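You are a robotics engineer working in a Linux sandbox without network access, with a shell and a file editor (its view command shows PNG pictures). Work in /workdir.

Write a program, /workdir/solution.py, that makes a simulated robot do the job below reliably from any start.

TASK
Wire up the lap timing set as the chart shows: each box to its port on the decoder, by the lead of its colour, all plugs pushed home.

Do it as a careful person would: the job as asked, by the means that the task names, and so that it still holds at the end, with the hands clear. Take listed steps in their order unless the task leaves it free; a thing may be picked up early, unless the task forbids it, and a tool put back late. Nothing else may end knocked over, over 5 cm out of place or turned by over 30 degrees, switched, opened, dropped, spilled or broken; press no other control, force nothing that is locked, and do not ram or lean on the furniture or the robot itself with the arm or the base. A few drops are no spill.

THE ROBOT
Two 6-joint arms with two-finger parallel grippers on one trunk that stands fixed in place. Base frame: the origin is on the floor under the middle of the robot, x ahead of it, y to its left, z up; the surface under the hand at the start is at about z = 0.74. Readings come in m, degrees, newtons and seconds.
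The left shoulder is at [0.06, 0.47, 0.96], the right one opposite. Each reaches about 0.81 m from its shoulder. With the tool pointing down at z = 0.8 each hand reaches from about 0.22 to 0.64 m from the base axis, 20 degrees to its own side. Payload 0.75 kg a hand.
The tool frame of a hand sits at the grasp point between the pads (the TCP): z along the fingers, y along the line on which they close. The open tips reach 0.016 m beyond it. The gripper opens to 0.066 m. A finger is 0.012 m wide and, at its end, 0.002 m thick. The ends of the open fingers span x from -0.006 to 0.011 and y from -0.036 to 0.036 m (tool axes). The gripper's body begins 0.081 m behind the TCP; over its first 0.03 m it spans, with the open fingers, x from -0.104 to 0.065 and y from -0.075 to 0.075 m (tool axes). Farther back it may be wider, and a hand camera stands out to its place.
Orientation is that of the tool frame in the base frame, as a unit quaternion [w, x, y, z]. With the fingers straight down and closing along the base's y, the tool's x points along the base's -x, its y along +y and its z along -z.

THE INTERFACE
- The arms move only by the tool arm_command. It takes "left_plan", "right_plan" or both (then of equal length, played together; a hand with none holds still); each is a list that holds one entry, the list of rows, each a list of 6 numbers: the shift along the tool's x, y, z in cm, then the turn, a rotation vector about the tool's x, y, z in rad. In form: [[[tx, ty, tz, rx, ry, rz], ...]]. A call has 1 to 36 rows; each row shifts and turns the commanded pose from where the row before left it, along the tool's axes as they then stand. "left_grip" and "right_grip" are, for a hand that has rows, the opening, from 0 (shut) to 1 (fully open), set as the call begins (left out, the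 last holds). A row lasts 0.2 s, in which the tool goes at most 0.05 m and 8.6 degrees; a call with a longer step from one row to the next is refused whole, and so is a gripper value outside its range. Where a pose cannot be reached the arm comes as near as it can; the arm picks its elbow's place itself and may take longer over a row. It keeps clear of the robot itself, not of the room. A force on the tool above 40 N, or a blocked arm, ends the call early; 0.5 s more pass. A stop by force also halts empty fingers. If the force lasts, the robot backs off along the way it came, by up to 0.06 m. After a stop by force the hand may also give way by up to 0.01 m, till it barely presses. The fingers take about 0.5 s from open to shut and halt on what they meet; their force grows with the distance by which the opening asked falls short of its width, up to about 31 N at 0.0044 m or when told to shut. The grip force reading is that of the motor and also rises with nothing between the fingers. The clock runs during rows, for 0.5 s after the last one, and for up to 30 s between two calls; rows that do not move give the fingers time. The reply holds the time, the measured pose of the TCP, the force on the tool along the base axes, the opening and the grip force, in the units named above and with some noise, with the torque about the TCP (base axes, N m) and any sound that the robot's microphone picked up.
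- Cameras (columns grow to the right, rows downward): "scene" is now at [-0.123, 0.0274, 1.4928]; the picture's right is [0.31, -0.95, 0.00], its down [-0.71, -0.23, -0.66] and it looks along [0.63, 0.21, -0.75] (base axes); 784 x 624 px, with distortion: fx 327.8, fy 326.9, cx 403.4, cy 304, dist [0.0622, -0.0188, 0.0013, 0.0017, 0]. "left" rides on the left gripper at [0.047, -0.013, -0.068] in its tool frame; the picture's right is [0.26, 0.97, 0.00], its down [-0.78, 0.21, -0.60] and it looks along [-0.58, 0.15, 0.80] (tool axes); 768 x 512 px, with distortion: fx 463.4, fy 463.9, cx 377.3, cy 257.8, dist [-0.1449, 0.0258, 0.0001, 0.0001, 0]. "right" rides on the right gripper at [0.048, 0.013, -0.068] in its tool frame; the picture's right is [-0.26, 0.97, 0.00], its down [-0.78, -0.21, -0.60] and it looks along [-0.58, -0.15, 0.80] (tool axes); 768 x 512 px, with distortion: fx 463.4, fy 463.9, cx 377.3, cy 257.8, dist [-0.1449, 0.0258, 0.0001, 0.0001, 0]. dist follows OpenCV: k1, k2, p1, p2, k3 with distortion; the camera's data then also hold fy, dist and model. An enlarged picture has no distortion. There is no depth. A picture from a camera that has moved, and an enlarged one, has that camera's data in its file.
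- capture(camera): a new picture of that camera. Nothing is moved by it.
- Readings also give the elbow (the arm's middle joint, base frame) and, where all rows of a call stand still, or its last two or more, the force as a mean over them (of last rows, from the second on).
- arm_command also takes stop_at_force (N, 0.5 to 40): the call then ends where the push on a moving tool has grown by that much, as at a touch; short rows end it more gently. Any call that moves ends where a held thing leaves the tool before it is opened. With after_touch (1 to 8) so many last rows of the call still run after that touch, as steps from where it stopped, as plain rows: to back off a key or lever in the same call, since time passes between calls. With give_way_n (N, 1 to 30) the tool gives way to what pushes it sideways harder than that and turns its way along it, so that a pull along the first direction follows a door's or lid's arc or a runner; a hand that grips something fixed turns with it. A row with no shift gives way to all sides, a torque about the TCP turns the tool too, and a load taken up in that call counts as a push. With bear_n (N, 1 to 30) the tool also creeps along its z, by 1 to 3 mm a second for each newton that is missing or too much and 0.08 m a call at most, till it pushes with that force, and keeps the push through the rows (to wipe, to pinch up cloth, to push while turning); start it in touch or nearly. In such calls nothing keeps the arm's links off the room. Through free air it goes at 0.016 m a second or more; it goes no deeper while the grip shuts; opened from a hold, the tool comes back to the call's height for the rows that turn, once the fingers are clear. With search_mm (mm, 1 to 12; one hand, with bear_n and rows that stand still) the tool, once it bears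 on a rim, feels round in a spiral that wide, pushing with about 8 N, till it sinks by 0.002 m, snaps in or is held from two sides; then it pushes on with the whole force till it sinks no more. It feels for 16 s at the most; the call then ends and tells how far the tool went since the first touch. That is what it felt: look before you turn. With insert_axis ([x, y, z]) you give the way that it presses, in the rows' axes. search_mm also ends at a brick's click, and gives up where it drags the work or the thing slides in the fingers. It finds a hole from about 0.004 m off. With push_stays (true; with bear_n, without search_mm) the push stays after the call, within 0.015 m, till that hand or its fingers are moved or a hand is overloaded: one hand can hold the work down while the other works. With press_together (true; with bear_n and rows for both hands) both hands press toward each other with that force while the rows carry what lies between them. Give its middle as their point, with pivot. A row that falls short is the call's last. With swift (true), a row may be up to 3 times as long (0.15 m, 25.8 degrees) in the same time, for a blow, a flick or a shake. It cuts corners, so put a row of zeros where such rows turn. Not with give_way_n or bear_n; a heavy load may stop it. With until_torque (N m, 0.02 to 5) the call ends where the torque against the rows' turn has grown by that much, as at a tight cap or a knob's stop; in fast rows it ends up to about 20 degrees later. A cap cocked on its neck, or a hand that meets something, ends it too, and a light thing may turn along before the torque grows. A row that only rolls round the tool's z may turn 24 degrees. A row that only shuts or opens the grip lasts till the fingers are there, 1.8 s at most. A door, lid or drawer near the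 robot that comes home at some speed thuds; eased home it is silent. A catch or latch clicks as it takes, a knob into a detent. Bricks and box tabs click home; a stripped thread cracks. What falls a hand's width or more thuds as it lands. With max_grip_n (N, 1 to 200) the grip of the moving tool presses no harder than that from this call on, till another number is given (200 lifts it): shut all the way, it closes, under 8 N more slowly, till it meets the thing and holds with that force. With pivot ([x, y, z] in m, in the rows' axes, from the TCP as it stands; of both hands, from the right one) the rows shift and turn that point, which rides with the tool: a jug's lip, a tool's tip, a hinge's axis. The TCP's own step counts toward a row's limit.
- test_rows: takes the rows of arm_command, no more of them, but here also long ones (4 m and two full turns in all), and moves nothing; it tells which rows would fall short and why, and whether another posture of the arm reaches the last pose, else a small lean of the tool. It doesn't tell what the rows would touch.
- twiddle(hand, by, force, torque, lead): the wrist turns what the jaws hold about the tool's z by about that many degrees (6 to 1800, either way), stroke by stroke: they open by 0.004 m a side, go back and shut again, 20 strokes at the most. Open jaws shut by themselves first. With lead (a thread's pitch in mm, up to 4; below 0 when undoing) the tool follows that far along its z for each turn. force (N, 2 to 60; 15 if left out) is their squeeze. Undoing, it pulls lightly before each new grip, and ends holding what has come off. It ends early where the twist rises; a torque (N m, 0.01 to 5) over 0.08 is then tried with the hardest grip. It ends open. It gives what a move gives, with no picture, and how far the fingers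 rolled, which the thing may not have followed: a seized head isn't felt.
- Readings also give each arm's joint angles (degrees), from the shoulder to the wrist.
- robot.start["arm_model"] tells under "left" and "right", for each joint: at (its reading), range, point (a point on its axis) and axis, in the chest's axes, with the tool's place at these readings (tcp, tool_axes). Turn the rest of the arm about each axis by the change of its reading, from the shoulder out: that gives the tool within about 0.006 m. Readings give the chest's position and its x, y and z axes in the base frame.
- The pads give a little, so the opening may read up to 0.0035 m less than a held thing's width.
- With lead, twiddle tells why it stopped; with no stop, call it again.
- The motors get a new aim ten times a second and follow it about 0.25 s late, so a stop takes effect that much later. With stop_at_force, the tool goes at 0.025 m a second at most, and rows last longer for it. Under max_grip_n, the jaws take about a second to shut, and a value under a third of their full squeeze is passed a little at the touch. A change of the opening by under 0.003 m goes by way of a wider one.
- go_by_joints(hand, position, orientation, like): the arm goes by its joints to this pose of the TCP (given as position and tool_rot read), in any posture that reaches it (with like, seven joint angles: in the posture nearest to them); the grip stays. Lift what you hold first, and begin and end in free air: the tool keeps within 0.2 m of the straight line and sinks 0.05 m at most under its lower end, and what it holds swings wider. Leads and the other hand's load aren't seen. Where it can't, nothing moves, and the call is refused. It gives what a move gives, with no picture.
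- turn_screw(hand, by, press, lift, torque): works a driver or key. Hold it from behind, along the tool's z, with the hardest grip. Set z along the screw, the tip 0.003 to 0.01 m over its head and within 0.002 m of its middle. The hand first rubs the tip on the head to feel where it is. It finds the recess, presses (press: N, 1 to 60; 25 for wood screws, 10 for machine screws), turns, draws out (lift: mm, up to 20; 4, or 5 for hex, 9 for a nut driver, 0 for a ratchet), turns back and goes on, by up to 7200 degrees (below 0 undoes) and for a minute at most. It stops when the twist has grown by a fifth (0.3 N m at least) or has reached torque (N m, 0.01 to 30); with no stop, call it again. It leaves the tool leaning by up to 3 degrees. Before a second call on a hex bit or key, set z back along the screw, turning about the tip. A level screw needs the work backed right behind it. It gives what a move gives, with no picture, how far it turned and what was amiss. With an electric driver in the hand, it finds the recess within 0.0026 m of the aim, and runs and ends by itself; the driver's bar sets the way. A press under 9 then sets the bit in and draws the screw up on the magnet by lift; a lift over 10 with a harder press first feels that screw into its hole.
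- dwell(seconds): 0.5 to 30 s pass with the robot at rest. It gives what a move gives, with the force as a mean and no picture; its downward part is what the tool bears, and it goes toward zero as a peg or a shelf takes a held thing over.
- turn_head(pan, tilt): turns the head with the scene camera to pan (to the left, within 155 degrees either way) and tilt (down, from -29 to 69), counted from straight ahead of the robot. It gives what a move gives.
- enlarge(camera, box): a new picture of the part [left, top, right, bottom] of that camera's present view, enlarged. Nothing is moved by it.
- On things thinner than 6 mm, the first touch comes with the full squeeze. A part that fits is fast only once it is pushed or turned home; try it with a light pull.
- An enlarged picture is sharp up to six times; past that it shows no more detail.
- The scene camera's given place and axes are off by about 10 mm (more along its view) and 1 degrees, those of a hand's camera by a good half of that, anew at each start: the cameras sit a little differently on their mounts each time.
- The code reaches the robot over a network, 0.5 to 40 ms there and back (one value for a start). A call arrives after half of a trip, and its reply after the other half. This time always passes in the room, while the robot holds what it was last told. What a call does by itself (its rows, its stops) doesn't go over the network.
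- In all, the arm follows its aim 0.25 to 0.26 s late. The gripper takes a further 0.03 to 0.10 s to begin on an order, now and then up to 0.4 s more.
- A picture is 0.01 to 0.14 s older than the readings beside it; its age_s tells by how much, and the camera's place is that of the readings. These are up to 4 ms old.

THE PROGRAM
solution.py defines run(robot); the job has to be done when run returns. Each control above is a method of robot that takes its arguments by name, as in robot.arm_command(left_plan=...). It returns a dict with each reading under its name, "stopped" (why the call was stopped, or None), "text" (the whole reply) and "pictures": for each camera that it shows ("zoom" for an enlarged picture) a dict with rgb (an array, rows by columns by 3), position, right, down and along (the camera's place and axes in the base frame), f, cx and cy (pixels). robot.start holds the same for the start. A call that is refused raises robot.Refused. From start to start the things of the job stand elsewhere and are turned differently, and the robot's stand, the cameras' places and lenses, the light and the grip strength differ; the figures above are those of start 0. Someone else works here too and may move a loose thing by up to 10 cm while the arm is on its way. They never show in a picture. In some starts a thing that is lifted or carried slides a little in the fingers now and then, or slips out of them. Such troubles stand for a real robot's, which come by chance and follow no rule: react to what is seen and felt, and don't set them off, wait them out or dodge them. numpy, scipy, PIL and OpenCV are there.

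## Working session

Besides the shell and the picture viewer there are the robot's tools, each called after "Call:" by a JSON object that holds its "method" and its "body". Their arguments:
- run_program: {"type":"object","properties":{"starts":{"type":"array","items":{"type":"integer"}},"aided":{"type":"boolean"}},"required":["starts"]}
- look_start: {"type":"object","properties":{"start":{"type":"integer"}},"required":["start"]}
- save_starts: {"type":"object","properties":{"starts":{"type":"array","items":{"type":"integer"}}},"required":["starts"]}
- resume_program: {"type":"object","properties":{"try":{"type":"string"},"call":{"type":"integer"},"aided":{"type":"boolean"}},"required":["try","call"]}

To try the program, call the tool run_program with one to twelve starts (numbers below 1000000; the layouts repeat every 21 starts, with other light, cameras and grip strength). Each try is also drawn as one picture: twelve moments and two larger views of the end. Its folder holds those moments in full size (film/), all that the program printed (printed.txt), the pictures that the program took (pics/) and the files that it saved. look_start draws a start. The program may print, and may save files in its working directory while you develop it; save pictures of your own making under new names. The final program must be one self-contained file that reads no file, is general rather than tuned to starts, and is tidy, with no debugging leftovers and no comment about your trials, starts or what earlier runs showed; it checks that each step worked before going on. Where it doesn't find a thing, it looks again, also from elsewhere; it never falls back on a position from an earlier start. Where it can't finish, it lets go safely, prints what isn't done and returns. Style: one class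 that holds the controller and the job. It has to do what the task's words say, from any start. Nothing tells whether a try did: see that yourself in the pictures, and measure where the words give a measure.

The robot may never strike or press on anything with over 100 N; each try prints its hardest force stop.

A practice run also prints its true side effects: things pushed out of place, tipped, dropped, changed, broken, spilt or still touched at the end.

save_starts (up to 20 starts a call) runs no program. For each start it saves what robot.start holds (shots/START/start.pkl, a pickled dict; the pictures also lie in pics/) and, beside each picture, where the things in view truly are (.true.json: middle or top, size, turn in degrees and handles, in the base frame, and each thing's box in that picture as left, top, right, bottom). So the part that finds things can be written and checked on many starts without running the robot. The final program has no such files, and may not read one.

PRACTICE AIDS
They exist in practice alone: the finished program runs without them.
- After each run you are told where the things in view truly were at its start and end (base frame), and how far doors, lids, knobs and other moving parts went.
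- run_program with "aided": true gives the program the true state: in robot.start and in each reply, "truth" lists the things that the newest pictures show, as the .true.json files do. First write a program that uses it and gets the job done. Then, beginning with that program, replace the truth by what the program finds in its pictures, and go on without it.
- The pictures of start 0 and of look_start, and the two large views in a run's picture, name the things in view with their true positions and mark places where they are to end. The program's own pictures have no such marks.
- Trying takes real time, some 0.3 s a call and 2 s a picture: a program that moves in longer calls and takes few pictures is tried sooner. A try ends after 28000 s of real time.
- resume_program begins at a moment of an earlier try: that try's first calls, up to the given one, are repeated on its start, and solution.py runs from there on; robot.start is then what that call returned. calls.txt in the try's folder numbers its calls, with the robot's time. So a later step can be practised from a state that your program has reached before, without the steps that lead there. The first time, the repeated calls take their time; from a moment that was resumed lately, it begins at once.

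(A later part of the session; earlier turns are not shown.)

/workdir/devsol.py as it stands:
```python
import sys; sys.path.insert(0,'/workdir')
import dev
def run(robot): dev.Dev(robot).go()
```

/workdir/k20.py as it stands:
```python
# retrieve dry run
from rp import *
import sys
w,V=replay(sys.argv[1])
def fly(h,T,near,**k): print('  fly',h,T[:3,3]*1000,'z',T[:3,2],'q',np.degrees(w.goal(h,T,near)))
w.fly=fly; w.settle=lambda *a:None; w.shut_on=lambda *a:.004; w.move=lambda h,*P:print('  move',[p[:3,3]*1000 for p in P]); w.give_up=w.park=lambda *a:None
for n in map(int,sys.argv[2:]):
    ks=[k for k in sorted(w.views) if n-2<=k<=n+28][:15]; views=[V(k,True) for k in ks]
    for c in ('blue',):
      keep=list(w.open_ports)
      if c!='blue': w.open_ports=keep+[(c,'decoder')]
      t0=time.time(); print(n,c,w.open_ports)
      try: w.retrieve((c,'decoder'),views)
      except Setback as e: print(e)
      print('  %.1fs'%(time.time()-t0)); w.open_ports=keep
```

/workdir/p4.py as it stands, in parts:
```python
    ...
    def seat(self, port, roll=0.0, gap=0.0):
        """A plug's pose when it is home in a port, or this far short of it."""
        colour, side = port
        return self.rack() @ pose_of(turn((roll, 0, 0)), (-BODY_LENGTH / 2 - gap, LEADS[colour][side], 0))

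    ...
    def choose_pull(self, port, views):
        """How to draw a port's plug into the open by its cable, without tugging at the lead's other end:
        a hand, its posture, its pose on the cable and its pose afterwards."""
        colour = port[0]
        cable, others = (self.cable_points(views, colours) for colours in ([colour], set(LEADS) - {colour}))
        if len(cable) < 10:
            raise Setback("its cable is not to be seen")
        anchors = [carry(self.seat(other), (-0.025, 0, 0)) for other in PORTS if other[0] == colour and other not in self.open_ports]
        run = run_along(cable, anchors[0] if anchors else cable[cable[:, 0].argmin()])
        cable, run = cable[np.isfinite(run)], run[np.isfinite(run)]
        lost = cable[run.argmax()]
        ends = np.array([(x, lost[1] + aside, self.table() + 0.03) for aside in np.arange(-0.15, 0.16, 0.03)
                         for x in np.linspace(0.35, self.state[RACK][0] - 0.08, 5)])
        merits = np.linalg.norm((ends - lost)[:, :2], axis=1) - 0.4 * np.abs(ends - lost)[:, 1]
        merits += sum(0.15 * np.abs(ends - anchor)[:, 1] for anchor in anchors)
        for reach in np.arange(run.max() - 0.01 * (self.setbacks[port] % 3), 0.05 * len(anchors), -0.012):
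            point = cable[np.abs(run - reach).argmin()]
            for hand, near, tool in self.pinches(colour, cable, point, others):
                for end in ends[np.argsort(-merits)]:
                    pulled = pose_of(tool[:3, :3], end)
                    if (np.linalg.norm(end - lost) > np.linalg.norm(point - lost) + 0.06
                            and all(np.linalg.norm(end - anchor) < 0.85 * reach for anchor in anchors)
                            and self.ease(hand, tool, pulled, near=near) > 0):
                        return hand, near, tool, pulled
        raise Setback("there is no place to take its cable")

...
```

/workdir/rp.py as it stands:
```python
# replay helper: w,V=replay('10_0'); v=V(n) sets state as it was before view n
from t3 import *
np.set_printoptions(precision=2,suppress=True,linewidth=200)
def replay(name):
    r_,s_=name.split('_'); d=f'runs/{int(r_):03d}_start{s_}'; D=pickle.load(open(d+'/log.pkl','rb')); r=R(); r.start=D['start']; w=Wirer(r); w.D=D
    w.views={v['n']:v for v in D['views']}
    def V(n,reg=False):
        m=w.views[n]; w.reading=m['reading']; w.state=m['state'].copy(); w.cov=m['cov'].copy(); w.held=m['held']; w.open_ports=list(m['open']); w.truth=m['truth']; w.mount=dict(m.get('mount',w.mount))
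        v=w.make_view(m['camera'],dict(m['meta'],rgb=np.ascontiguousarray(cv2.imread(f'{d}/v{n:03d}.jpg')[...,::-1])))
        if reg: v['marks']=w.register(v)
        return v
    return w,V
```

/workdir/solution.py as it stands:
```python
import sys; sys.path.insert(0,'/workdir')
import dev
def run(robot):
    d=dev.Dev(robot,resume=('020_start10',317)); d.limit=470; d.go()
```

```bash
cd /workdir && python3 - <<'E'
p4=open('p4.py').read()
def sub(s,a,b):
    assert s.count(a)==1,(a,s.count(a)); return s.replace(a,b)
p4=sub(p4,'''        merits += sum(0.15 * np.abs(ends - anchor)[:, 1] for anchor in anchors)
''','''        for anchor in anchors:
            apart = (ends - anchor)[:, 1] * np.sign(self.seat(port)[1, 3] - anchor[1])
            merits += np.minimum(apart, 0.15 * apart)
''')
open('p4.py','w').write(p4)
E
python3 k20.py 22_10 320 444
```

```text
320 blue [('yellow', 'decoder'), ('yellow', 'box'), ('red', 'decoder'), ('red', 'box'), ('blue', 'decoder')]
  fly right [ 493.45 -157.85  856.91] z [ 0.62  0.16 -0.77] q [ 43.08  27.1  103.   124.54 -23.41  72.9 ]
  move [array([ 493.45, -157.85,  841.91]), array([ 350.  , -183.72,  801.96]), array([ 350.  , -183.72,  771.96])]
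  6.0s
444 blue [('yellow', 'decoder'), ('yellow', 'box'), ('red', 'decoder'), ('red', 'box'), ('blue', 'decoder')]
  fly right [ 439.06 -151.84  810.18] z [ 0.33 -0.08 -0.94] q [ 47.9   34.71  91.83 152.58 -48.36  78.01]
  move [array([ 439.06, -151.84,  795.18]), array([350.  , -64.91, 802.33]), array([350.  , -64.91, 772.33])]
  8.5s
```

Call:
{"method": "resume_program", "body": {"try": "020_start10", "call": 317, "aided": true}}

```text
start 10: the program ran to its end; ended at 638 s after 178 calls; force stops 1, the hardest at 40 N; side effects: none; picture: runs/023_start10/film.png
truly, at the start (base frame, m): yellow lead middle [0.32, 0.095, 0.745]; yellow plug middle [0.416, 0.16, 0.747], turned -76.0 degrees; yellow plug middle [0.455, 0.107, 0.747], turned -70.0 degrees; red lead middle [0.3, 0.224, 0.743]; red plug middle [0.384, 0.302, 0.747], turned -61.0 degrees; red plug middle [0.415, 0.247, 0.747], turned -69.0 degrees; blue lead middle [0.314, -0.187, 0.743]; blue plug middle [0.428, -0.206, 0.746], turned -116.0 degrees; blue plug middle [0.401, -0.263, 0.746], turned -116.0 degrees; green lead middle [0.354, -0.314, 0.743]; green plug middle [0.477, -0.272, 0.747], turned -121.0 degrees; green plug middle [0.444, -0.326, 0.747], turned -121.0 degrees; white lead middle [0.347, 0.033, 0.743]; white plug middle [0.461, -0.001, 0.747], turned -122.0 degrees; white plug middle [0.426, -0.055, 0.747], turned -122.0 degrees
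truly, at the end (base frame, m): yellow lead middle [0.392, 0.075, 0.747]; yellow plug middle [0.483, 0.193, 0.747], turned 146.0 degrees; yellow plug middle [0.457, 0.085, 0.747], turned 94.0 degrees; red lead middle [0.37, 0.091, 0.757]; red plug middle [0.386, 0.281, 0.747], turned -13.0 degrees; red plug middle [0.515, -0.001, 0.785], turned -88.0 degrees; blue lead middle [0.408, -0.157, 0.763]; blue plug middle [0.514, -0.05, 0.786], turned -91.0 degrees; blue plug middle [0.514, -0.265, 0.785], turned -91.0 degrees; green lead middle [0.417, -0.253, 0.761]; green plug middle [0.517, -0.1, 0.785], turned -91.0 degrees; green plug middle [0.517, -0.368, 0.785], turned -91.0 degrees; white lead middle [0.426, -0.29, 0.757]; white plug middle [0.516, -0.15, 0.785], turned -91.0 degrees; white plug middle [0.516, -0.451, 0.785], turned -92.0 degrees
Traceback (most recent call last):
  File "/workdir/dev.py", line 118, in go
    try: (what or Dev.run)(s)
         ~~~~~~~~~~~~~~~~~^^^
  File "core", line 1555, in run
  File "core", line 1542, in wire
  File "/workdir/dev.py", line 110, in work
    if s.robot.n>s.limit: raise RuntimeError('too many calls')
                          ^^^^^^^^^^^^^^^^^^^^^^^^^^^^^^^^^^^^
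RuntimeError: too many calls

SCOUT 348:TUGbd SCOUT 388:TUGbd 404:bdR+stop 434:ybS 453:rdL!+plug_has_slipped_out_of_finger 468:rdL | calls 495 cpu 45 t 637.6
```

```bash
cd /workdir && cat p1.py p3.py p4.py > solution.py && python3 -c "import solution" && python3 -m pyflakes solution.py 2>&1 | head
```

```text
python3.13: No module named pyflakes
```

Call:
{"method": "run_program", "body": {"starts": [21,22,23]}}

```text
start 21: the program ran to its end; ended at 589 s after 462 calls; force stops 0; side effects: none; picture: runs/024_start21/film.png
truly, at the start (base frame, m): yellow lead middle [0.354, 0.204, 0.743]; yellow plug middle [0.48, 0.197, 0.747], turned -108.0 degrees; yellow plug middle [0.46, 0.136, 0.747], turned -108.0 degrees; red lead middle [0.273, 0.373, 0.742]; red plug middle [0.376, 0.428, 0.747], turned -78.0 degrees; red plug middle [0.389, 0.366, 0.747], turned -78.0 degrees; blue lead middle [0.282, -0.127, 0.743]; blue plug middle [0.383, -0.069, 0.746], turned -76.0 degrees; blue plug middle [0.399, -0.131, 0.746], turned -77.0 degrees; green lead middle [0.342, -0.228, 0.743]; green plug middle [0.449, -0.177, 0.747], turned -79.0 degrees; green plug middle [0.46, -0.239, 0.747], turned -80.0 degrees; white lead middle [0.344, 0.011, 0.743]; white plug middle [0.444, 0.075, 0.747], turned -73.0 degrees; white plug middle [0.462, 0.014, 0.747], turned -73.0 degrees
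truly, at the end (base frame, m): yellow lead middle [0.417, 0.283, 0.76]; yellow plug middle [0.525, 0.42, 0.785], turned -90.0 degrees; yellow plug middle [0.525, 0.15, 0.785], turned -90.0 degrees; red lead middle [0.407, 0.193, 0.759]; red plug middle [0.515, 0.284, 0.785], turned -89.0 degrees; red plug middle [0.514, 0.1, 0.785], turned -91.0 degrees; blue lead middle [0.411, -0.058, 0.758]; blue plug middle [0.514, 0.05, 0.786], turned -89.0 degrees; blue plug middle [0.514, -0.165, 0.785], turned -91.0 degrees; green lead middle [0.42, -0.14, 0.76]; green plug middle [0.517, 0.0, 0.785], turned -90.0 degrees; green plug middle [0.517, -0.268, 0.785], turned -91.0 degrees; white lead middle [0.422, -0.197, 0.763]; white plug middle [0.517, -0.05, 0.785], turned -89.0 degrees; white plug middle [0.517, -0.352, 0.785], turned -91.0 degrees
white lead, decoder end: the plug does not sit well in the fingers

start 22: the program ran to its end; ended at 583 s after 457 calls; force stops 0; side effects: none; picture: runs/024_start22/film.png
truly, at the start (base frame, m): yellow lead middle [0.338, 0.115, 0.743]; yellow plug middle [0.434, 0.197, 0.747], turned -64.0 degrees; yellow plug middle [0.462, 0.139, 0.747], turned -64.0 degrees; red lead middle [0.341, 0.308, 0.743]; red plug middle [0.438, 0.372, 0.747], turned -73.0 degrees; red plug middle [0.457, 0.311, 0.747], turned -73.0 degrees; blue lead middle [0.347, -0.282, 0.743]; blue plug middle [0.448, -0.236, 0.746], turned -72.0 degrees; blue plug middle [0.467, -0.297, 0.746], turned -72.0 degrees; green lead middle [0.254, -0.375, 0.74]; green plug middle [0.37, -0.359, 0.747], turned -97.0 degrees; green plug middle [0.363, -0.42, 0.747], turned -97.0 degrees; white lead middle [0.342, -0.128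, 0.743]; white plug middle [0.449, -0.078, 0.747], turned -81.0 degrees; white plug middle [0.46, -0.14, 0.747], turned -81.0 degrees
truly, at the end (base frame, m): yellow lead middle [0.415, 0.176, 0.759]; yellow plug middle [0.525, 0.32, 0.785], turned -90.0 degrees; yellow plug middle [0.524, 0.05, 0.785], turned -91.0 degrees; red lead middle [0.413, 0.108, 0.761]; red plug middle [0.515, 0.185, 0.785], turned -90.0 degrees; red plug middle [0.515, 0.0, 0.785], turned -92.0 degrees; blue lead middle [0.412, -0.152, 0.756]; blue plug middle [0.514, -0.05, 0.786], turned -90.0 degrees; blue plug middle [0.514, -0.265, 0.785], turned -90.0 degrees; green lead middle [0.418, -0.235, 0.758]; green plug middle [0.517, -0.1, 0.785], turned -90.0 degrees; green plug middle [0.517, -0.368, 0.785], turned -90.0 degrees; white lead middle [0.424, -0.299, 0.759]; white plug middle [0.517, -0.15, 0.785], turned -89.0 degrees; white plug middle [0.517, -0.452, 0.785], turned -91.0 degrees

start 23: the program ran to its end; ended at 654 s after 518 calls; force stops 0; side effects: none; picture: runs/024_start23/film.png
truly, at the start (base frame, m): yellow lead middle [0.265, 0.171, 0.742]; yellow plug middle [0.377, 0.229, 0.747], turned -77.0 degrees; yellow plug middle [0.391, 0.167, 0.747], turned -77.0 degrees; red lead middle [0.356, 0.441, 0.743]; red plug middle [0.47, 0.418, 0.747], turned -117.0 degrees; red plug middle [0.441, 0.361, 0.747], turned -117.0 degrees; blue lead middle [0.354, -0.2, 0.743]; blue plug middle [0.432, -0.114, 0.746], turned -59.0 degrees; blue plug middle [0.466, -0.169, 0.746], turned -59.0 degrees; green lead middle [0.302, -0.362, 0.743]; green plug middle [0.395, -0.288, 0.747], turned -67.0 degrees; green plug middle [0.42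, -0.347, 0.747], turned -67.0 degrees; white lead middle [0.348, 0.02, 0.743]; white plug middle [0.451, 0.077, 0.747], turned -77.0 degrees; white plug middle [0.466, 0.015, 0.747], turned -77.0 degrees
truly, at the end (base frame, m): yellow lead middle [0.418, 0.281, 0.758]; yellow plug middle [0.525, 0.42, 0.785], turned -90.0 degrees; yellow plug middle [0.525, 0.15, 0.785], turned -90.0 degrees; red lead middle [0.408, 0.204, 0.765]; red plug middle [0.515, 0.1, 0.785], turned 91.0 degrees; red plug middle [0.515, 0.285, 0.785], turned 91.0 degrees; blue lead middle [0.411, -0.061, 0.757]; blue plug middle [0.514, 0.049, 0.785], turned -88.0 degrees; blue plug middle [0.514, -0.165, 0.785], turned -90.0 degrees; green lead middle [0.419, -0.132, 0.757]; green plug middle [0.517, 0.0, 0.785], turned -90.0 degrees; green plug middle [0.517, -0.268, 0.785], turned -90.0 degrees; white lead middle [0.424, -0.2, 0.76]; white plug middle [0.517, -0.05, 0.785], turned -89.0 degrees; white plug middle [0.517, -0.352, 0.785], turned -91.0 degrees
```

```bash
cd /workdir && cp solution.py old/safe1.py && cp devsol.py solution.py
```

```text
(no output)
```

Call:
{"method": "run_program", "body": {"starts": [13,14,15,16,17,18,19,20,24,27], "aided": true}}

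```text
start 13: the program ran to its end; ended at 614 s after 475 calls; force stops 1, the hardest at 40 N; side effects: none; picture: runs/025_start13/film.png
truly, at the start (base frame, m): yellow lead middle [0.256, 0.196, 0.745]; yellow plug middle [0.385, 0.2, 0.747], turned -103.0 degrees; yellow plug middle [0.365, 0.139, 0.747], turned -102.0 degrees; red lead middle [0.299, 0.274, 0.743]; red plug middle [0.402, 0.327, 0.747], turned -79.0 degrees; red plug middle [0.414, 0.265, 0.747], turned -79.0 degrees; blue lead middle [0.31, -0.03, 0.743]; blue plug middle [0.423, -0.056, 0.746], turned -118.0 degrees; blue plug middle [0.391, -0.112, 0.746], turned -119.0 degrees; green lead middle [0.308, -0.362, 0.743]; green plug middle [0.38, -0.268, 0.747], turned -53.0 degrees; green plug middle [0.419, -0.319, 0.747], turned -53.0 degrees; white lead middle [0.285, 0.069, 0.745]; white plug middle [0.401, 0.097, 0.747], turned -88.0 degrees; white plug middle [0.398, 0.035, 0.747], turned -94.0 degrees
truly, at the end (base frame, m): yellow lead middle [0.367, 0.272, 0.762]; yellow plug middle [0.475, 0.42, 0.785], turned -90.0 degrees; yellow plug middle [0.475, 0.15, 0.785], turned -90.0 degrees; red lead middle [0.367, 0.224, 0.76]; red plug middle [0.465, 0.285, 0.786], turned -90.0 degrees; red plug middle [0.465, 0.1, 0.785], turned -90.0 degrees; blue lead middle [0.363, -0.055, 0.757]; blue plug middle [0.464, 0.05, 0.785], turned -90.0 degrees; blue plug middle [0.464, -0.165, 0.785], turned -91.0 degrees; green lead middle [0.369, -0.135, 0.761]; green plug middle [0.467, 0.0, 0.785], turned -90.0 degrees; green plug middle [0.467, -0.268, 0.785], turned -90.0 degrees; white lead middle [0.371, -0.199, 0.763]; white plug middle [0.467, -0.05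, 0.785], turned -89.0 degrees; white plug middle [0.466, -0.352, 0.785], turned -91.0 degrees
62:bdS 83:gdS 102:wbR 134:wdR 169:ybL 203:ydL 246:bbR 277:bdL 311:rdL 347:rbL 375:gbR 408:gdR RESEAT 437:gaps[0.0 -0.5 0.0 1.0 0.3 -0.8 0.0 0.7 0.3 -0.2 0.7]+stop+miss | calls 475 cpu 64 t 614.1

start 14: the program ran to its end; ended at 553 s after 440 calls; force stops 0; side effects: none; picture: runs/025_start14/film.png
truly, at the start (base frame, m): yellow lead middle [0.309, 0.196, 0.744]; yellow plug middle [0.445, 0.224, 0.747], turned -90.0 degrees; yellow plug middle [0.42, 0.149, 0.747], turned -96.0 degrees; red lead middle [0.267, 0.344, 0.742]; red plug middle [0.352, 0.424, 0.747], turned -62.0 degrees; red plug middle [0.381, 0.368, 0.747], turned -62.0 degrees; blue lead middle [0.297, -0.054, 0.743]; blue plug middle [0.413, -0.062, 0.746], turned -109.0 degrees; blue plug middle [0.391, -0.122, 0.746], turned -111.0 degrees; green lead middle [0.356, -0.235, 0.743]; green plug middle [0.469, -0.2, 0.747], turned -89.0 degrees; green plug middle [0.471, -0.264, 0.747], turned -89.0 degrees; white lead middle [0.293, 0.085, 0.743]; white plug middle [0.43, 0.063, 0.747], turned -110.0 degrees; white plug middle [0.366, 0.014, 0.747], turned -115.0 degrees
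truly, at the end (base frame, m): yellow lead middle [0.417, 0.282, 0.761]; yellow plug middle [0.525, 0.42, 0.785], turned -90.0 degrees; yellow plug middle [0.525, 0.15, 0.785], turned -90.0 degrees; red lead middle [0.407, 0.194, 0.759]; red plug middle [0.515, 0.285, 0.785], turned -90.0 degrees; red plug middle [0.515, 0.1, 0.785], turned -90.0 degrees; blue lead middle [0.411, -0.059, 0.758]; blue plug middle [0.514, 0.05, 0.786], turned -89.0 degrees; blue plug middle [0.514, -0.165, 0.785], turned -90.0 degrees; green lead middle [0.42, -0.136, 0.759]; green plug middle [0.517, 0.0, 0.785], turned -90.0 degrees; green plug middle [0.517, -0.268, 0.785], turned -91.0 degrees; white lead middle [0.422, -0.197, 0.764]; white plug middle [0.517, -0.05, 0.785], turned -89.0 degrees; white plug middle [0.517, -0.352, 0.785], turned -90.0 degrees
44:bdS 65:bbS 85:wbR 114:bdS 133:wdR 162:rdL 190:rbL 218:bbR 248:bdL 281:ydL 319:ybL 351:gbR 384:gdR 416:gaps[0.3 -0.2 0.0 -0.2 -0.5 0.3 -0.2 0.0 -0.5 0.0] | calls 440 cpu 65 t 553.1

start 15: the program ran to its end; ended at 587 s after 465 calls; force stops 0; side effects: none; picture: runs/025_start15/film.png
truly, at the start (base frame, m): yellow lead middle [0.298, -0.008, 0.743]; yellow plug middle [0.403, 0.062, 0.747], turned -70.0 degrees; yellow plug middle [0.425, 0.002, 0.747], turned -74.0 degrees; red lead middle [0.289, 0.155, 0.743]; red plug middle [0.396, 0.201, 0.747], turned -83.0 degrees; red plug middle [0.404, 0.138, 0.747], turned -83.0 degrees; blue lead middle [0.313, -0.217, 0.743]; blue plug middle [0.427, -0.191, 0.746], turned -93.0 degrees; blue plug middle [0.423, -0.254, 0.746], turned -93.0 degrees; green lead middle [0.319, -0.41, 0.743]; green plug middle [0.423, -0.352, 0.747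], turned -76.0 degrees; green plug middle [0.438, -0.414, 0.747], turned -76.0 degrees; white lead middle [0.256, -0.124, 0.745]; white plug middle [0.371, -0.061, 0.747], turned -73.0 degrees; white plug middle [0.368, -0.143, 0.747], turned -82.0 degrees
truly, at the end (base frame, m): yellow lead middle [0.365, 0.129, 0.758]; yellow plug middle [0.475, 0.27, 0.785], turned -90.0 degrees; yellow plug middle [0.475, 0.0, 0.785], turned -91.0 degrees; red lead middle [0.37, 0.077, 0.761]; red plug middle [0.465, 0.134, 0.785], turned -89.0 degrees; red plug middle [0.464, -0.048, 0.785], turned -95.0 degrees; blue lead middle [0.397, -0.232, 0.77]; blue plug middle [0.464, -0.1, 0.784], turned 90.0 degrees; blue plug middle [0.464, -0.315, 0.785], turned 89.0 degrees; green lead middle [0.371, -0.292, 0.757]; green plug middle [0.467, -0.15, 0.785], turned -90.0 degrees; green plug middle [0.467, -0.418, 0.785], turned -90.0 degrees; white lead middle [0.372, -0.346, 0.761]; white plug middle [0.466, -0.2, 0.785], turned -89.0 degrees; white plug middle [0.467, -0.502, 0.785], turned -91.0 degrees
46:bdS 66:wbR!+along+hook+along+a_cable_hangs_on_plug 86:bdS 105:wbR 135:wdR 172:bbR 199:bdR 230:ydL 281:ybL 318:rdL 348:rbL 382:gbR 411:gdR 441:gaps[0.0 -0.5 0.3 0.5 0.0 -0.5 0.7 0.0 -0.5 0.7] | calls 465 cpu 66 t 586.6

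start 16: the program ran to its end; ended at 680 s after 528 calls; force stops 0; side effects: none; picture: runs/025_start16/film.png
truly, at the start (base frame, m): yellow lead middle [0.269, 0.048, 0.746]; yellow plug middle [0.361, 0.137, 0.747], turned -61.0 degrees; yellow plug middle [0.389, 0.078, 0.747], turned -59.0 degrees; red lead middle [0.303, 0.37, 0.743]; red plug middle [0.419, 0.381, 0.747], turned -101.0 degrees; red plug middle [0.407, 0.318, 0.747], turned -101.0 degrees; blue lead middle [0.284, -0.065, 0.744]; blue plug middle [0.401, -0.073, 0.746], turned -112.0 degrees; blue plug middle [0.377, -0.133, 0.746], turned -111.0 degrees; green lead middle [0.309, -0.307, 0.743]; green plug middle [0.422, -0.345, 0.747], turned -124.0 degrees; green plug middle [0.386, -0.397, 0.747], turned -124.0 degrees; white lead middle [0.292, -0.001, 0.747]; white plug middle [0.407, 0.032, 0.747], turned -90.0 degrees; white plug middle [0.406, -0.031, 0.747], turned -91.0 degrees
truly, at the end (base frame, m): yellow lead middle [0.368, 0.24, 0.756]; yellow plug middle [0.475, 0.37, 0.785], turned -90.0 degrees; yellow plug middle [0.475, 0.1, 0.785], turned -90.0 degrees; red lead middle [0.394, 0.17, 0.764]; red plug middle [0.464, 0.05, 0.785], turned -90.0 degrees; red plug middle [0.465, 0.235, 0.785], turned -90.0 degrees; blue lead middle [0.366, -0.114, 0.762]; blue plug middle [0.464, 0.0, 0.785], turned -90.0 degrees; blue plug middle [0.464, -0.215, 0.786], turned -90.0 degrees; green lead middle [0.399, -0.204, 0.773]; green plug middle [0.467, -0.318, 0.785], turned -91.0 degrees; green plug middle [0.467, -0.05, 0.785], turned -89.0 degrees; white lead middle [0.376, -0.249, 0.756]; white plug middle [0.467, -0.1, 0.785], turned -90.0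 degrees; white plug middle [0.467, -0.402, 0.785], turned -90.0 degrees
42:bbS 63:gbS 83:bdS 102:wbR 133:bdS 154:wdR!+across+hook+across+hook+a_cable_hangs_on_plug 178:wdR+across 213:rbS 233:ybL 273:ydL 317:gdR 354:gbR 384:bdL 419:bbR 450:rdL 480:rbL 504:gaps[-0.5 -0.5 0.3 0.3 -0.5 0.3 0.0 -0.5 0.3 0.3] | calls 528 cpu 75 t 680.2

start 17: the program ran to its end; ended at 589 s after 453 calls; force stops 0; side effects: none; picture: runs/025_start17/film.png
truly, at the start (base frame, m): yellow lead middle [0.31, 0.124, 0.743]; yellow plug middle [0.406, 0.205, 0.747], turned -65.0 degrees; yellow plug middle [0.434, 0.148, 0.747], turned -65.0 degrees; red lead middle [0.307, 0.38, 0.743]; red plug middle [0.423, 0.373, 0.747], turned -109.0 degrees; red plug middle [0.402, 0.313, 0.747], turned -109.0 degrees; blue lead middle [0.272, -0.206, 0.743]; blue plug middle [0.337, -0.112, 0.746], turned -52.0 degrees; blue plug middle [0.378, -0.16, 0.746], turned -52.0 degrees; green lead middle [0.331, -0.327, 0.744]; green plug middle [0.45, -0.286, 0.747], turned -80.0 degrees; green plug middle [0.436, -0.328, 0.747], turned -74.0 degrees; white lead middle [0.271, 0.053, 0.744]; white plug middle [0.385, 0.087, 0.747], turned -89.0 degrees; white plug middle [0.386, 0.023, 0.747], turned -89.0 degrees; wiring chart middle [0.784, 0.0, 0.933], turned -90.0 degrees
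truly, at the end (base frame, m): yellow lead middle [0.366, 0.225, 0.76]; yellow plug middle [0.475, 0.37, 0.785], turned -90.0 degrees; yellow plug middle [0.475, 0.1, 0.785], turned -90.0 degrees; red lead middle [0.364, 0.159, 0.76]; red plug middle [0.465, 0.235, 0.785], turned -90.0 degrees; red plug middle [0.465, 0.05, 0.785], turned -91.0 degrees; blue lead middle [0.361, -0.105, 0.758]; blue plug middle [0.464, 0.0, 0.785], turned -89.0 degrees; blue plug middle [0.464, -0.215, 0.786], turned -90.0 degrees; green lead middle [0.372, -0.193, 0.757]; green plug middle [0.467, -0.05, 0.785], turned -90.0 degrees; green plug middle [0.467, -0.318, 0.785], turned -90.0 degrees; white lead middle [0.372, -0.249, 0.761]; white plug middle [0.467, -0.1, 0.785], turned -89.0 degrees; white plug middle [0.467, -0.402, 0.785], turned -91.0 degrees
56:bbS 76:wbR 108:wdR 143:bdR+miss 187:bbR 219:ybS 238:rdL 269:rbL 297:ydL 334:ybL 371:gbR 401:gdR 429:gaps[-0.2 0.0 0.3 -0.2 -0.2 -0.2 0.3 -0.8 0.0 -0.2] | calls 453 cpu 64 t 589.4

start 18: the program ran to its end; ended at 618 s after 496 calls; force stops 1, the hardest at 40 N; side effects: none; picture: runs/025_start18/film.png
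truly, at the start (base frame, m): yellow lead middle [0.274, 0.069, 0.742]; yellow plug middle [0.385, 0.13, 0.747], turned -76.0 degrees; yellow plug middle [0.4, 0.068, 0.747], turned -76.0 degrees; red lead middle [0.343, 0.289, 0.743]; red plug middle [0.455, 0.32, 0.747], turned -91.0 degrees; red plug middle [0.455, 0.256, 0.747], turned -91.0 degrees; blue lead middle [0.288, -0.192, 0.743]; blue plug middle [0.399, -0.158, 0.746], turned -89.0 degrees; blue plug middle [0.4, -0.222, 0.746], turned -89.0 degrees; green lead middle [0.343, -0.338, 0.743]; green plug middle [0.461, -0.346, 0.747], turned -110.0 degrees; green plug middle [0.439, -0.406, 0.747], turned -110.0 degrees; white lead middle [0.355, -0.028, 0.743]; white plug middle [0.476, 0.003, 0.747], turned -109.0 degrees; white plug middle [0.455, -0.058, 0.747], turned -109.0 degrees
truly, at the end (base frame, m): yellow lead middle [0.416, 0.186, 0.761]; yellow plug middle [0.525, 0.32, 0.785], turned -90.0 degrees; yellow plug middle [0.525, 0.05, 0.785], turned -90.0 degrees; red lead middle [0.439, 0.116, 0.77]; red plug middle [0.515, 0.0, 0.785], turned -91.0 degrees; red plug middle [0.515, 0.185, 0.785], turned -90.0 degrees; blue lead middle [0.411, -0.159, 0.757]; blue plug middle [0.514, -0.05, 0.785], turned -90.0 degrees; blue plug middle [0.514, -0.265, 0.785], turned -90.0 degrees; green lead middle [0.418, -0.236, 0.758]; green plug middle [0.517, -0.1, 0.785], turned -90.0 degrees; green plug middle [0.517, -0.368, 0.785], turned -90.0 degrees; white lead middle [0.423, -0.302, 0.761]; white plug middle [0.517, -0.15, 0.785], turned -89.0 degrees; white plug middle [0.517, -0.452, 0.785], turned -91.0 degrees
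44:bdS 63:bbS 82:gbS 101:wbR 132:wdR 170:bbR 199:bdR+nocatch+miss+stop 250:rbS 270:ydL 309:ybL 349:rdL 378:rbL 410:gdR 445:gbR 472:gaps[-0.2 -0.2 0.0 0.5 0.0 -0.5 0.3 0.0 -0.5 0.0] | calls 496 cpu 74 t 618.3

start 19: the program ran to its end; ended at 609 s after 482 calls; force stops 1, the hardest at 40 N; side effects: none; picture: runs/025_start19/film.png
truly, at the start (base frame, m): yellow lead middle [0.297, 0.111, 0.744]; yellow plug middle [0.405, 0.176, 0.747], turned -73.0 degrees; yellow plug middle [0.424, 0.115, 0.747], turned -74.0 degrees; red lead middle [0.317, 0.294, 0.743]; red plug middle [0.433, 0.285, 0.747], turned -110.0 degrees; red plug middle [0.41, 0.226, 0.747], turned -110.0 degrees; blue lead middle [0.264, -0.228, 0.743]; blue plug middle [0.347, -0.148, 0.746], turned -60.0 degrees; blue plug middle [0.378, -0.203, 0.746], turned -68.0 degrees; green lead middle [0.283, -0.369, 0.743]; green plug middle [0.393, -0.322, 0.747], turned -84.0 degrees; green plug middle [0.399, -0.388, 0.747], turned -86.0 degrees; white lead middle [0.284, -0.015, 0.743]; white plug middle [0.395, 0.026, 0.747], turned -86.0 degrees; white plug middle [0.4, -0.038, 0.747], turned -86.0 degrees
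truly, at the end (base frame, m): yellow lead middle [0.365, 0.228, 0.761]; yellow plug middle [0.474, 0.37, 0.785], turned -90.0 degrees; yellow plug middle [0.475, 0.1, 0.785], turned -90.0 degrees; red lead middle [0.367, 0.167, 0.758]; red plug middle [0.465, 0.235, 0.786], turned -89.0 degrees; red plug middle [0.465, 0.05, 0.784], turned -89.0 degrees; blue lead middle [0.361, -0.114, 0.758]; blue plug middle [0.463, -0.002, 0.786], turned -86.0 degrees; blue plug middle [0.464, -0.215, 0.785], turned -91.0 degrees; green lead middle [0.368, -0.187, 0.758]; green plug middle [0.467, -0.05, 0.785], turned -90.0 degrees; green plug middle [0.467, -0.318, 0.785], turned -91.0 degrees; white lead middle [0.372, -0.25, 0.76]; white plug middle [0.466, -0.1, 0.785], turned -89.0 degrees; white plug middle [0.467, -0.402, 0.785], turned -91.0 degrees
56:bdS 77:gbS 98:bbS 117:wbR 150:wdR 192:bbR 222:bdR+stop 254:ydL 288:ybL 332:rdL 365:rbL 394:gdR 430:gbR 458:gaps[-0.2 -1.0 0.0 0.3 0.7 0.0 -0.2 -0.5 0.7 0.0] | calls 482 cpu 70 t 608.5

start 20: the program ran to its end; ended at 585 s after 466 calls; force stops 2, the hardest at 40 N; side effects: none; picture: runs/025_start20/film.png
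truly, at the start (base frame, m): yellow lead middle [0.278, 0.153, 0.744]; yellow plug middle [0.398, 0.207, 0.747], turned -75.0 degrees; yellow plug middle [0.402, 0.136, 0.747], turned -84.0 degrees; red lead middle [0.287, 0.264, 0.743]; red plug middle [0.397, 0.304, 0.747], turned -88.0 degrees; red plug middle [0.398, 0.235, 0.747], turned -81.0 degrees; blue lead middle [0.301, -0.114, 0.743]; blue plug middle [0.414, -0.08, 0.746], turned -91.0 degrees; blue plug middle [0.413, -0.144, 0.746], turned -92.0 degrees; green lead middle [0.261, -0.345, 0.743]; green plug middle [0.379, -0.347, 0.747], turned -107.0 degrees; green plug middle [0.361, -0.408, 0.747], turned -107.0 degrees; white lead middle [0.304, 0.035, 0.744]; white plug middle [0.41, 0.082, 0.747], turned -85.0 degrees; white plug middle [0.424, 0.018, 0.747], turned -82.0 degrees
truly, at the end (base frame, m): yellow lead middle [0.365, 0.228, 0.759]; yellow plug middle [0.475, 0.37, 0.785], turned -90.0 degrees; yellow plug middle [0.475, 0.1, 0.785], turned -90.0 degrees; red lead middle [0.368, 0.169, 0.759]; red plug middle [0.465, 0.235, 0.785], turned -89.0 degrees; red plug middle [0.465, 0.05, 0.786], turned -90.0 degrees; blue lead middle [0.361, -0.11, 0.757]; blue plug middle [0.464, 0.0, 0.785], turned -89.0 degrees; blue plug middle [0.464, -0.215, 0.785], turned -90.0 degrees; green lead middle [0.369, -0.187, 0.758]; green plug middle [0.467, -0.05, 0.785], turned -90.0 degrees; green plug middle [0.467, -0.318, 0.785], turned -91.0 degrees; white lead middle [0.372, -0.249, 0.761]; white plug middle [0.466, -0.1, 0.785], turned -89.0 degrees; white plug middle [0.467, -0.402, 0.785], turned -91.0 degrees
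42:gdS 62:bdS 81:gbS 100:wbR 129:wdR 163:bbR 191:bdR+stop 223:ydL+stop+miss+stuck 273:ybL 307:rdL 336:rbL 366:gdR 403:gbR RESEAT 431:gaps[0.0 -0.5 4.2 0.3 -0.2 0.3 0.0 -0.5 0.5 -0.2 -0.5] | calls 466 cpu 68 t 584.9

start 24: the program ran to its end; ended at 660 s after 514 calls; force stops 0; side effects: none; picture: runs/025_start24/film.png
truly, at the start (base frame, m): yellow lead middle [0.27, 0.228, 0.743]; yellow plug middle [0.389, 0.271, 0.747], turned -85.0 degrees; yellow plug middle [0.395, 0.207, 0.747], turned -85.0 degrees; red lead middle [0.318, 0.409, 0.743]; red plug middle [0.431, 0.382, 0.747], turned -120.0 degrees; red plug middle [0.4, 0.327, 0.747], turned -120.0 degrees; blue lead middle [0.288, -0.056, 0.743]; blue plug middle [0.399, -0.088, 0.747], turned -122.0 degrees; blue plug middle [0.366, -0.141, 0.746], turned -120.0 degrees; green lead middle [0.309, -0.32, 0.743]; green plug middle [0.427, -0.307, 0.747], turned -99.0 degrees; green plug middle [0.416, -0.37, 0.747], turned -99.0 degrees; white lead middle [0.295, -0.029, 0.744]; white plug middle [0.384, 0.054, 0.747], turned -60.0 degrees; white plug middle [0.41, -0.004, 0.747], turned -67.0 degrees
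truly, at the end (base frame, m): yellow lead middle [0.368, 0.283, 0.758]; yellow plug middle [0.475, 0.42, 0.785], turned -89.0 degrees; yellow plug middle [0.475, 0.15, 0.785], turned -90.0 degrees; red lead middle [0.358, 0.196, 0.758]; red plug middle [0.465, 0.285, 0.786], turned -90.0 degrees; red plug middle [0.464, 0.1, 0.785], turned -89.0 degrees; blue lead middle [0.363, -0.061, 0.756]; blue plug middle [0.464, 0.05, 0.785], turned -89.0 degrees; blue plug middle [0.464, -0.165, 0.784], turned -90.0 degrees; green lead middle [0.398, -0.152, 0.772]; green plug middle [0.467, -0.268, 0.785], turned -91.0 degrees; green plug middle [0.466, 0.0, 0.785], turned -90.0 degrees; white lead middle [0.374, -0.203, 0.76]; white plug middle [0.467, -0.05, 0.785], turned -89.0 degrees; white plug middle [0.467, -0.352, 0.785], turned -90.0 degrees
46:bbS 65:gbS 85:bdS 106:wbR 137:wdR 171:bbR 199:bdS 218:bdL 250:ydL 291:ybL 330:rdL 364:rbL 395:gdR 427:gbR!+hook+along+a_cable_hangs_on_plug 448:gbR RESEAT 478:gaps[-0.2 -0.2 0.3 0.3 -0.5 0.3 0.3 1.0 0.3 0.5 0.7]+miss | calls 514 cpu 74 t 659.7

start 27: the program ran to its end; ended at 635 s after 502 calls; force stops 0; side effects: none; picture: runs/025_start27/film.png
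truly, at the start (base frame, m): yellow lead middle [0.313, 0.174, 0.744]; yellow plug middle [0.427, 0.225, 0.747], turned -79.0 degrees; yellow plug middle [0.442, 0.166, 0.747], turned -84.0 degrees; red lead middle [0.314, 0.389, 0.743]; red plug middle [0.43, 0.384, 0.747], turned -108.0 degrees; red plug middle [0.41, 0.324, 0.747], turned -108.0 degrees; blue lead middle [0.347, -0.046, 0.743]; blue plug middle [0.461, -0.027, 0.746], turned -96.0 degrees; blue plug middle [0.454, -0.09, 0.746], turned -96.0 degrees; green lead middle [0.356, -0.253, 0.743]; green plug middle [0.453, -0.185, 0.747], turned -70.0 degrees; green plug middle [0.475, -0.245, 0.747], turned -70.0 degrees; white lead middle [0.336, 0.136, 0.743]; white plug middle [0.455, 0.103, 0.747], turned -121.0 degrees; white plug middle [0.406, 0.044, 0.747], turned -122.0 degrees
truly, at the end (base frame, m): yellow lead middle [0.417, 0.282, 0.76]; yellow plug middle [0.525, 0.42, 0.785], turned -89.0 degrees; yellow plug middle [0.525, 0.15, 0.785], turned -90.0 degrees; red lead middle [0.406, 0.195, 0.759]; red plug middle [0.515, 0.285, 0.785], turned -89.0 degrees; red plug middle [0.514, 0.1, 0.785], turned -91.0 degrees; blue lead middle [0.411, -0.061, 0.757]; blue plug middle [0.514, 0.049, 0.785], turned -89.0 degrees; blue plug middle [0.514, -0.165, 0.785], turned -90.0 degrees; green lead middle [0.42, -0.133, 0.758]; green plug middle [0.516, -0.001, 0.785], turned -88.0 degrees; green plug middle [0.517, -0.268, 0.785], turned -90.0 degrees; white lead middle [0.422, -0.2, 0.762]; white plug middle [0.517, -0.051, 0.785], turned -89.0 degrees; white plug middle [0.517, -0.352, 0.785], turned -90.0 degrees
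74:bdS 95:bbS 114:wbR 147:wdR+miss 207:gdS 226:bbR 254:bdL 283:rdL 316:rbL 343:ydL 379:ybL 414:gbR 445:gdR 478:gaps[0.3 -0.5 0.3 0.5 -0.5 0.0 -0.2 -0.5 0.3 0.7] | calls 502 cpu 72 t 635.1
```

```bash
cd /workdir; for s in 13 17 19 27 14; do echo "== $s"; awk '/RACK/{print; exit} /look marks|PRINT|TROUBLE|REFUSED/{printf "%s:%s ", $1, $NF}' runs/025_start$s/trace.txt | cut -c1-420; done
```

```text
== 13
13:18 15:25 17:3 19:26 21:20 23:10 25:21 29:20 31:24 33:0 35:24 37:18 39:10 41:21 45:18 47:32 49:19 51:28 53:23 55:17 57:20 59 RACK [483.8  48.7 785.8] -0.1273862349845578 {'left': 1, 'right': 2} [array([-0.4, -0.1, -0.1,  1.8, -1.3, -0.5]), array([-1.1, -1. ,  0.8,  3.9, -1.8, -2.4])]
== 17
13:21 15:19 17:4 19:17 21:11 23:22 27:22 29:25 31:3 33:17 35:11 37:22 41:24 43:21 45:10 47:17 49:15 51:24 53 RACK [478.1   2.6 784.8] 0.44277109923496905 {'left': 1, 'right': 1} [array([-0.1, -0.3,  0.2, -0.9,  1.7,  1.7]), array([ 0.4,  0.1,  0.3, -0.3, -1.2,  0.8])]
== 19
13:25 15:30 17:5 19:24 21:11 23:22 27:26 29:23 31:11 33:23 35:16 37:24 41:27 43:23 45:11 47:22 49:16 51:22 53 RACK [478.5  -0.5 784.1] -0.2233977988157592 {'left': 1, 'right': 2} [array([ 2.1,  0.6, -0.3, -6.2, -0.6, -0.5]), array([-0.4, -0. ,  0.3,  0.3,  0.4,  2.3])]
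== 27
13:22 15:20 17:3 19:21 21:19 23:11 25:21 29:21 31:22 33:3 35:19 37:20 39:10 41:21 45:27 47:19 49:11 51:23 53:17 55:23 59:24 61:19 63:11 65:24 67:15 69:23 71 RACK [531.6  46.5 785.4] -0.23326779568569428 {'left': 1, 'right': 1} [array([ 0.6,  0.2, -0.3, -1. , -0.5, -0.4]), array([ 0.3, -0.2,  0. , -1.8, -0.1, -0.7])]
== 14
13:21 15:28 17:5 19:30 21:23 23:11 25:22 29:23 31:31 33:18 35:24 37:15 39:23 41 RACK [531.4  50.6 784.7] 0.20071013339176785 {'left': 2, 'right': 2} [array([-0.9,  0.3, -0.9,  2.1,  1.6,  0.3]), array([ 1. ,  0.5, -0.2, -1.8, -1.6, -2.7])]
```

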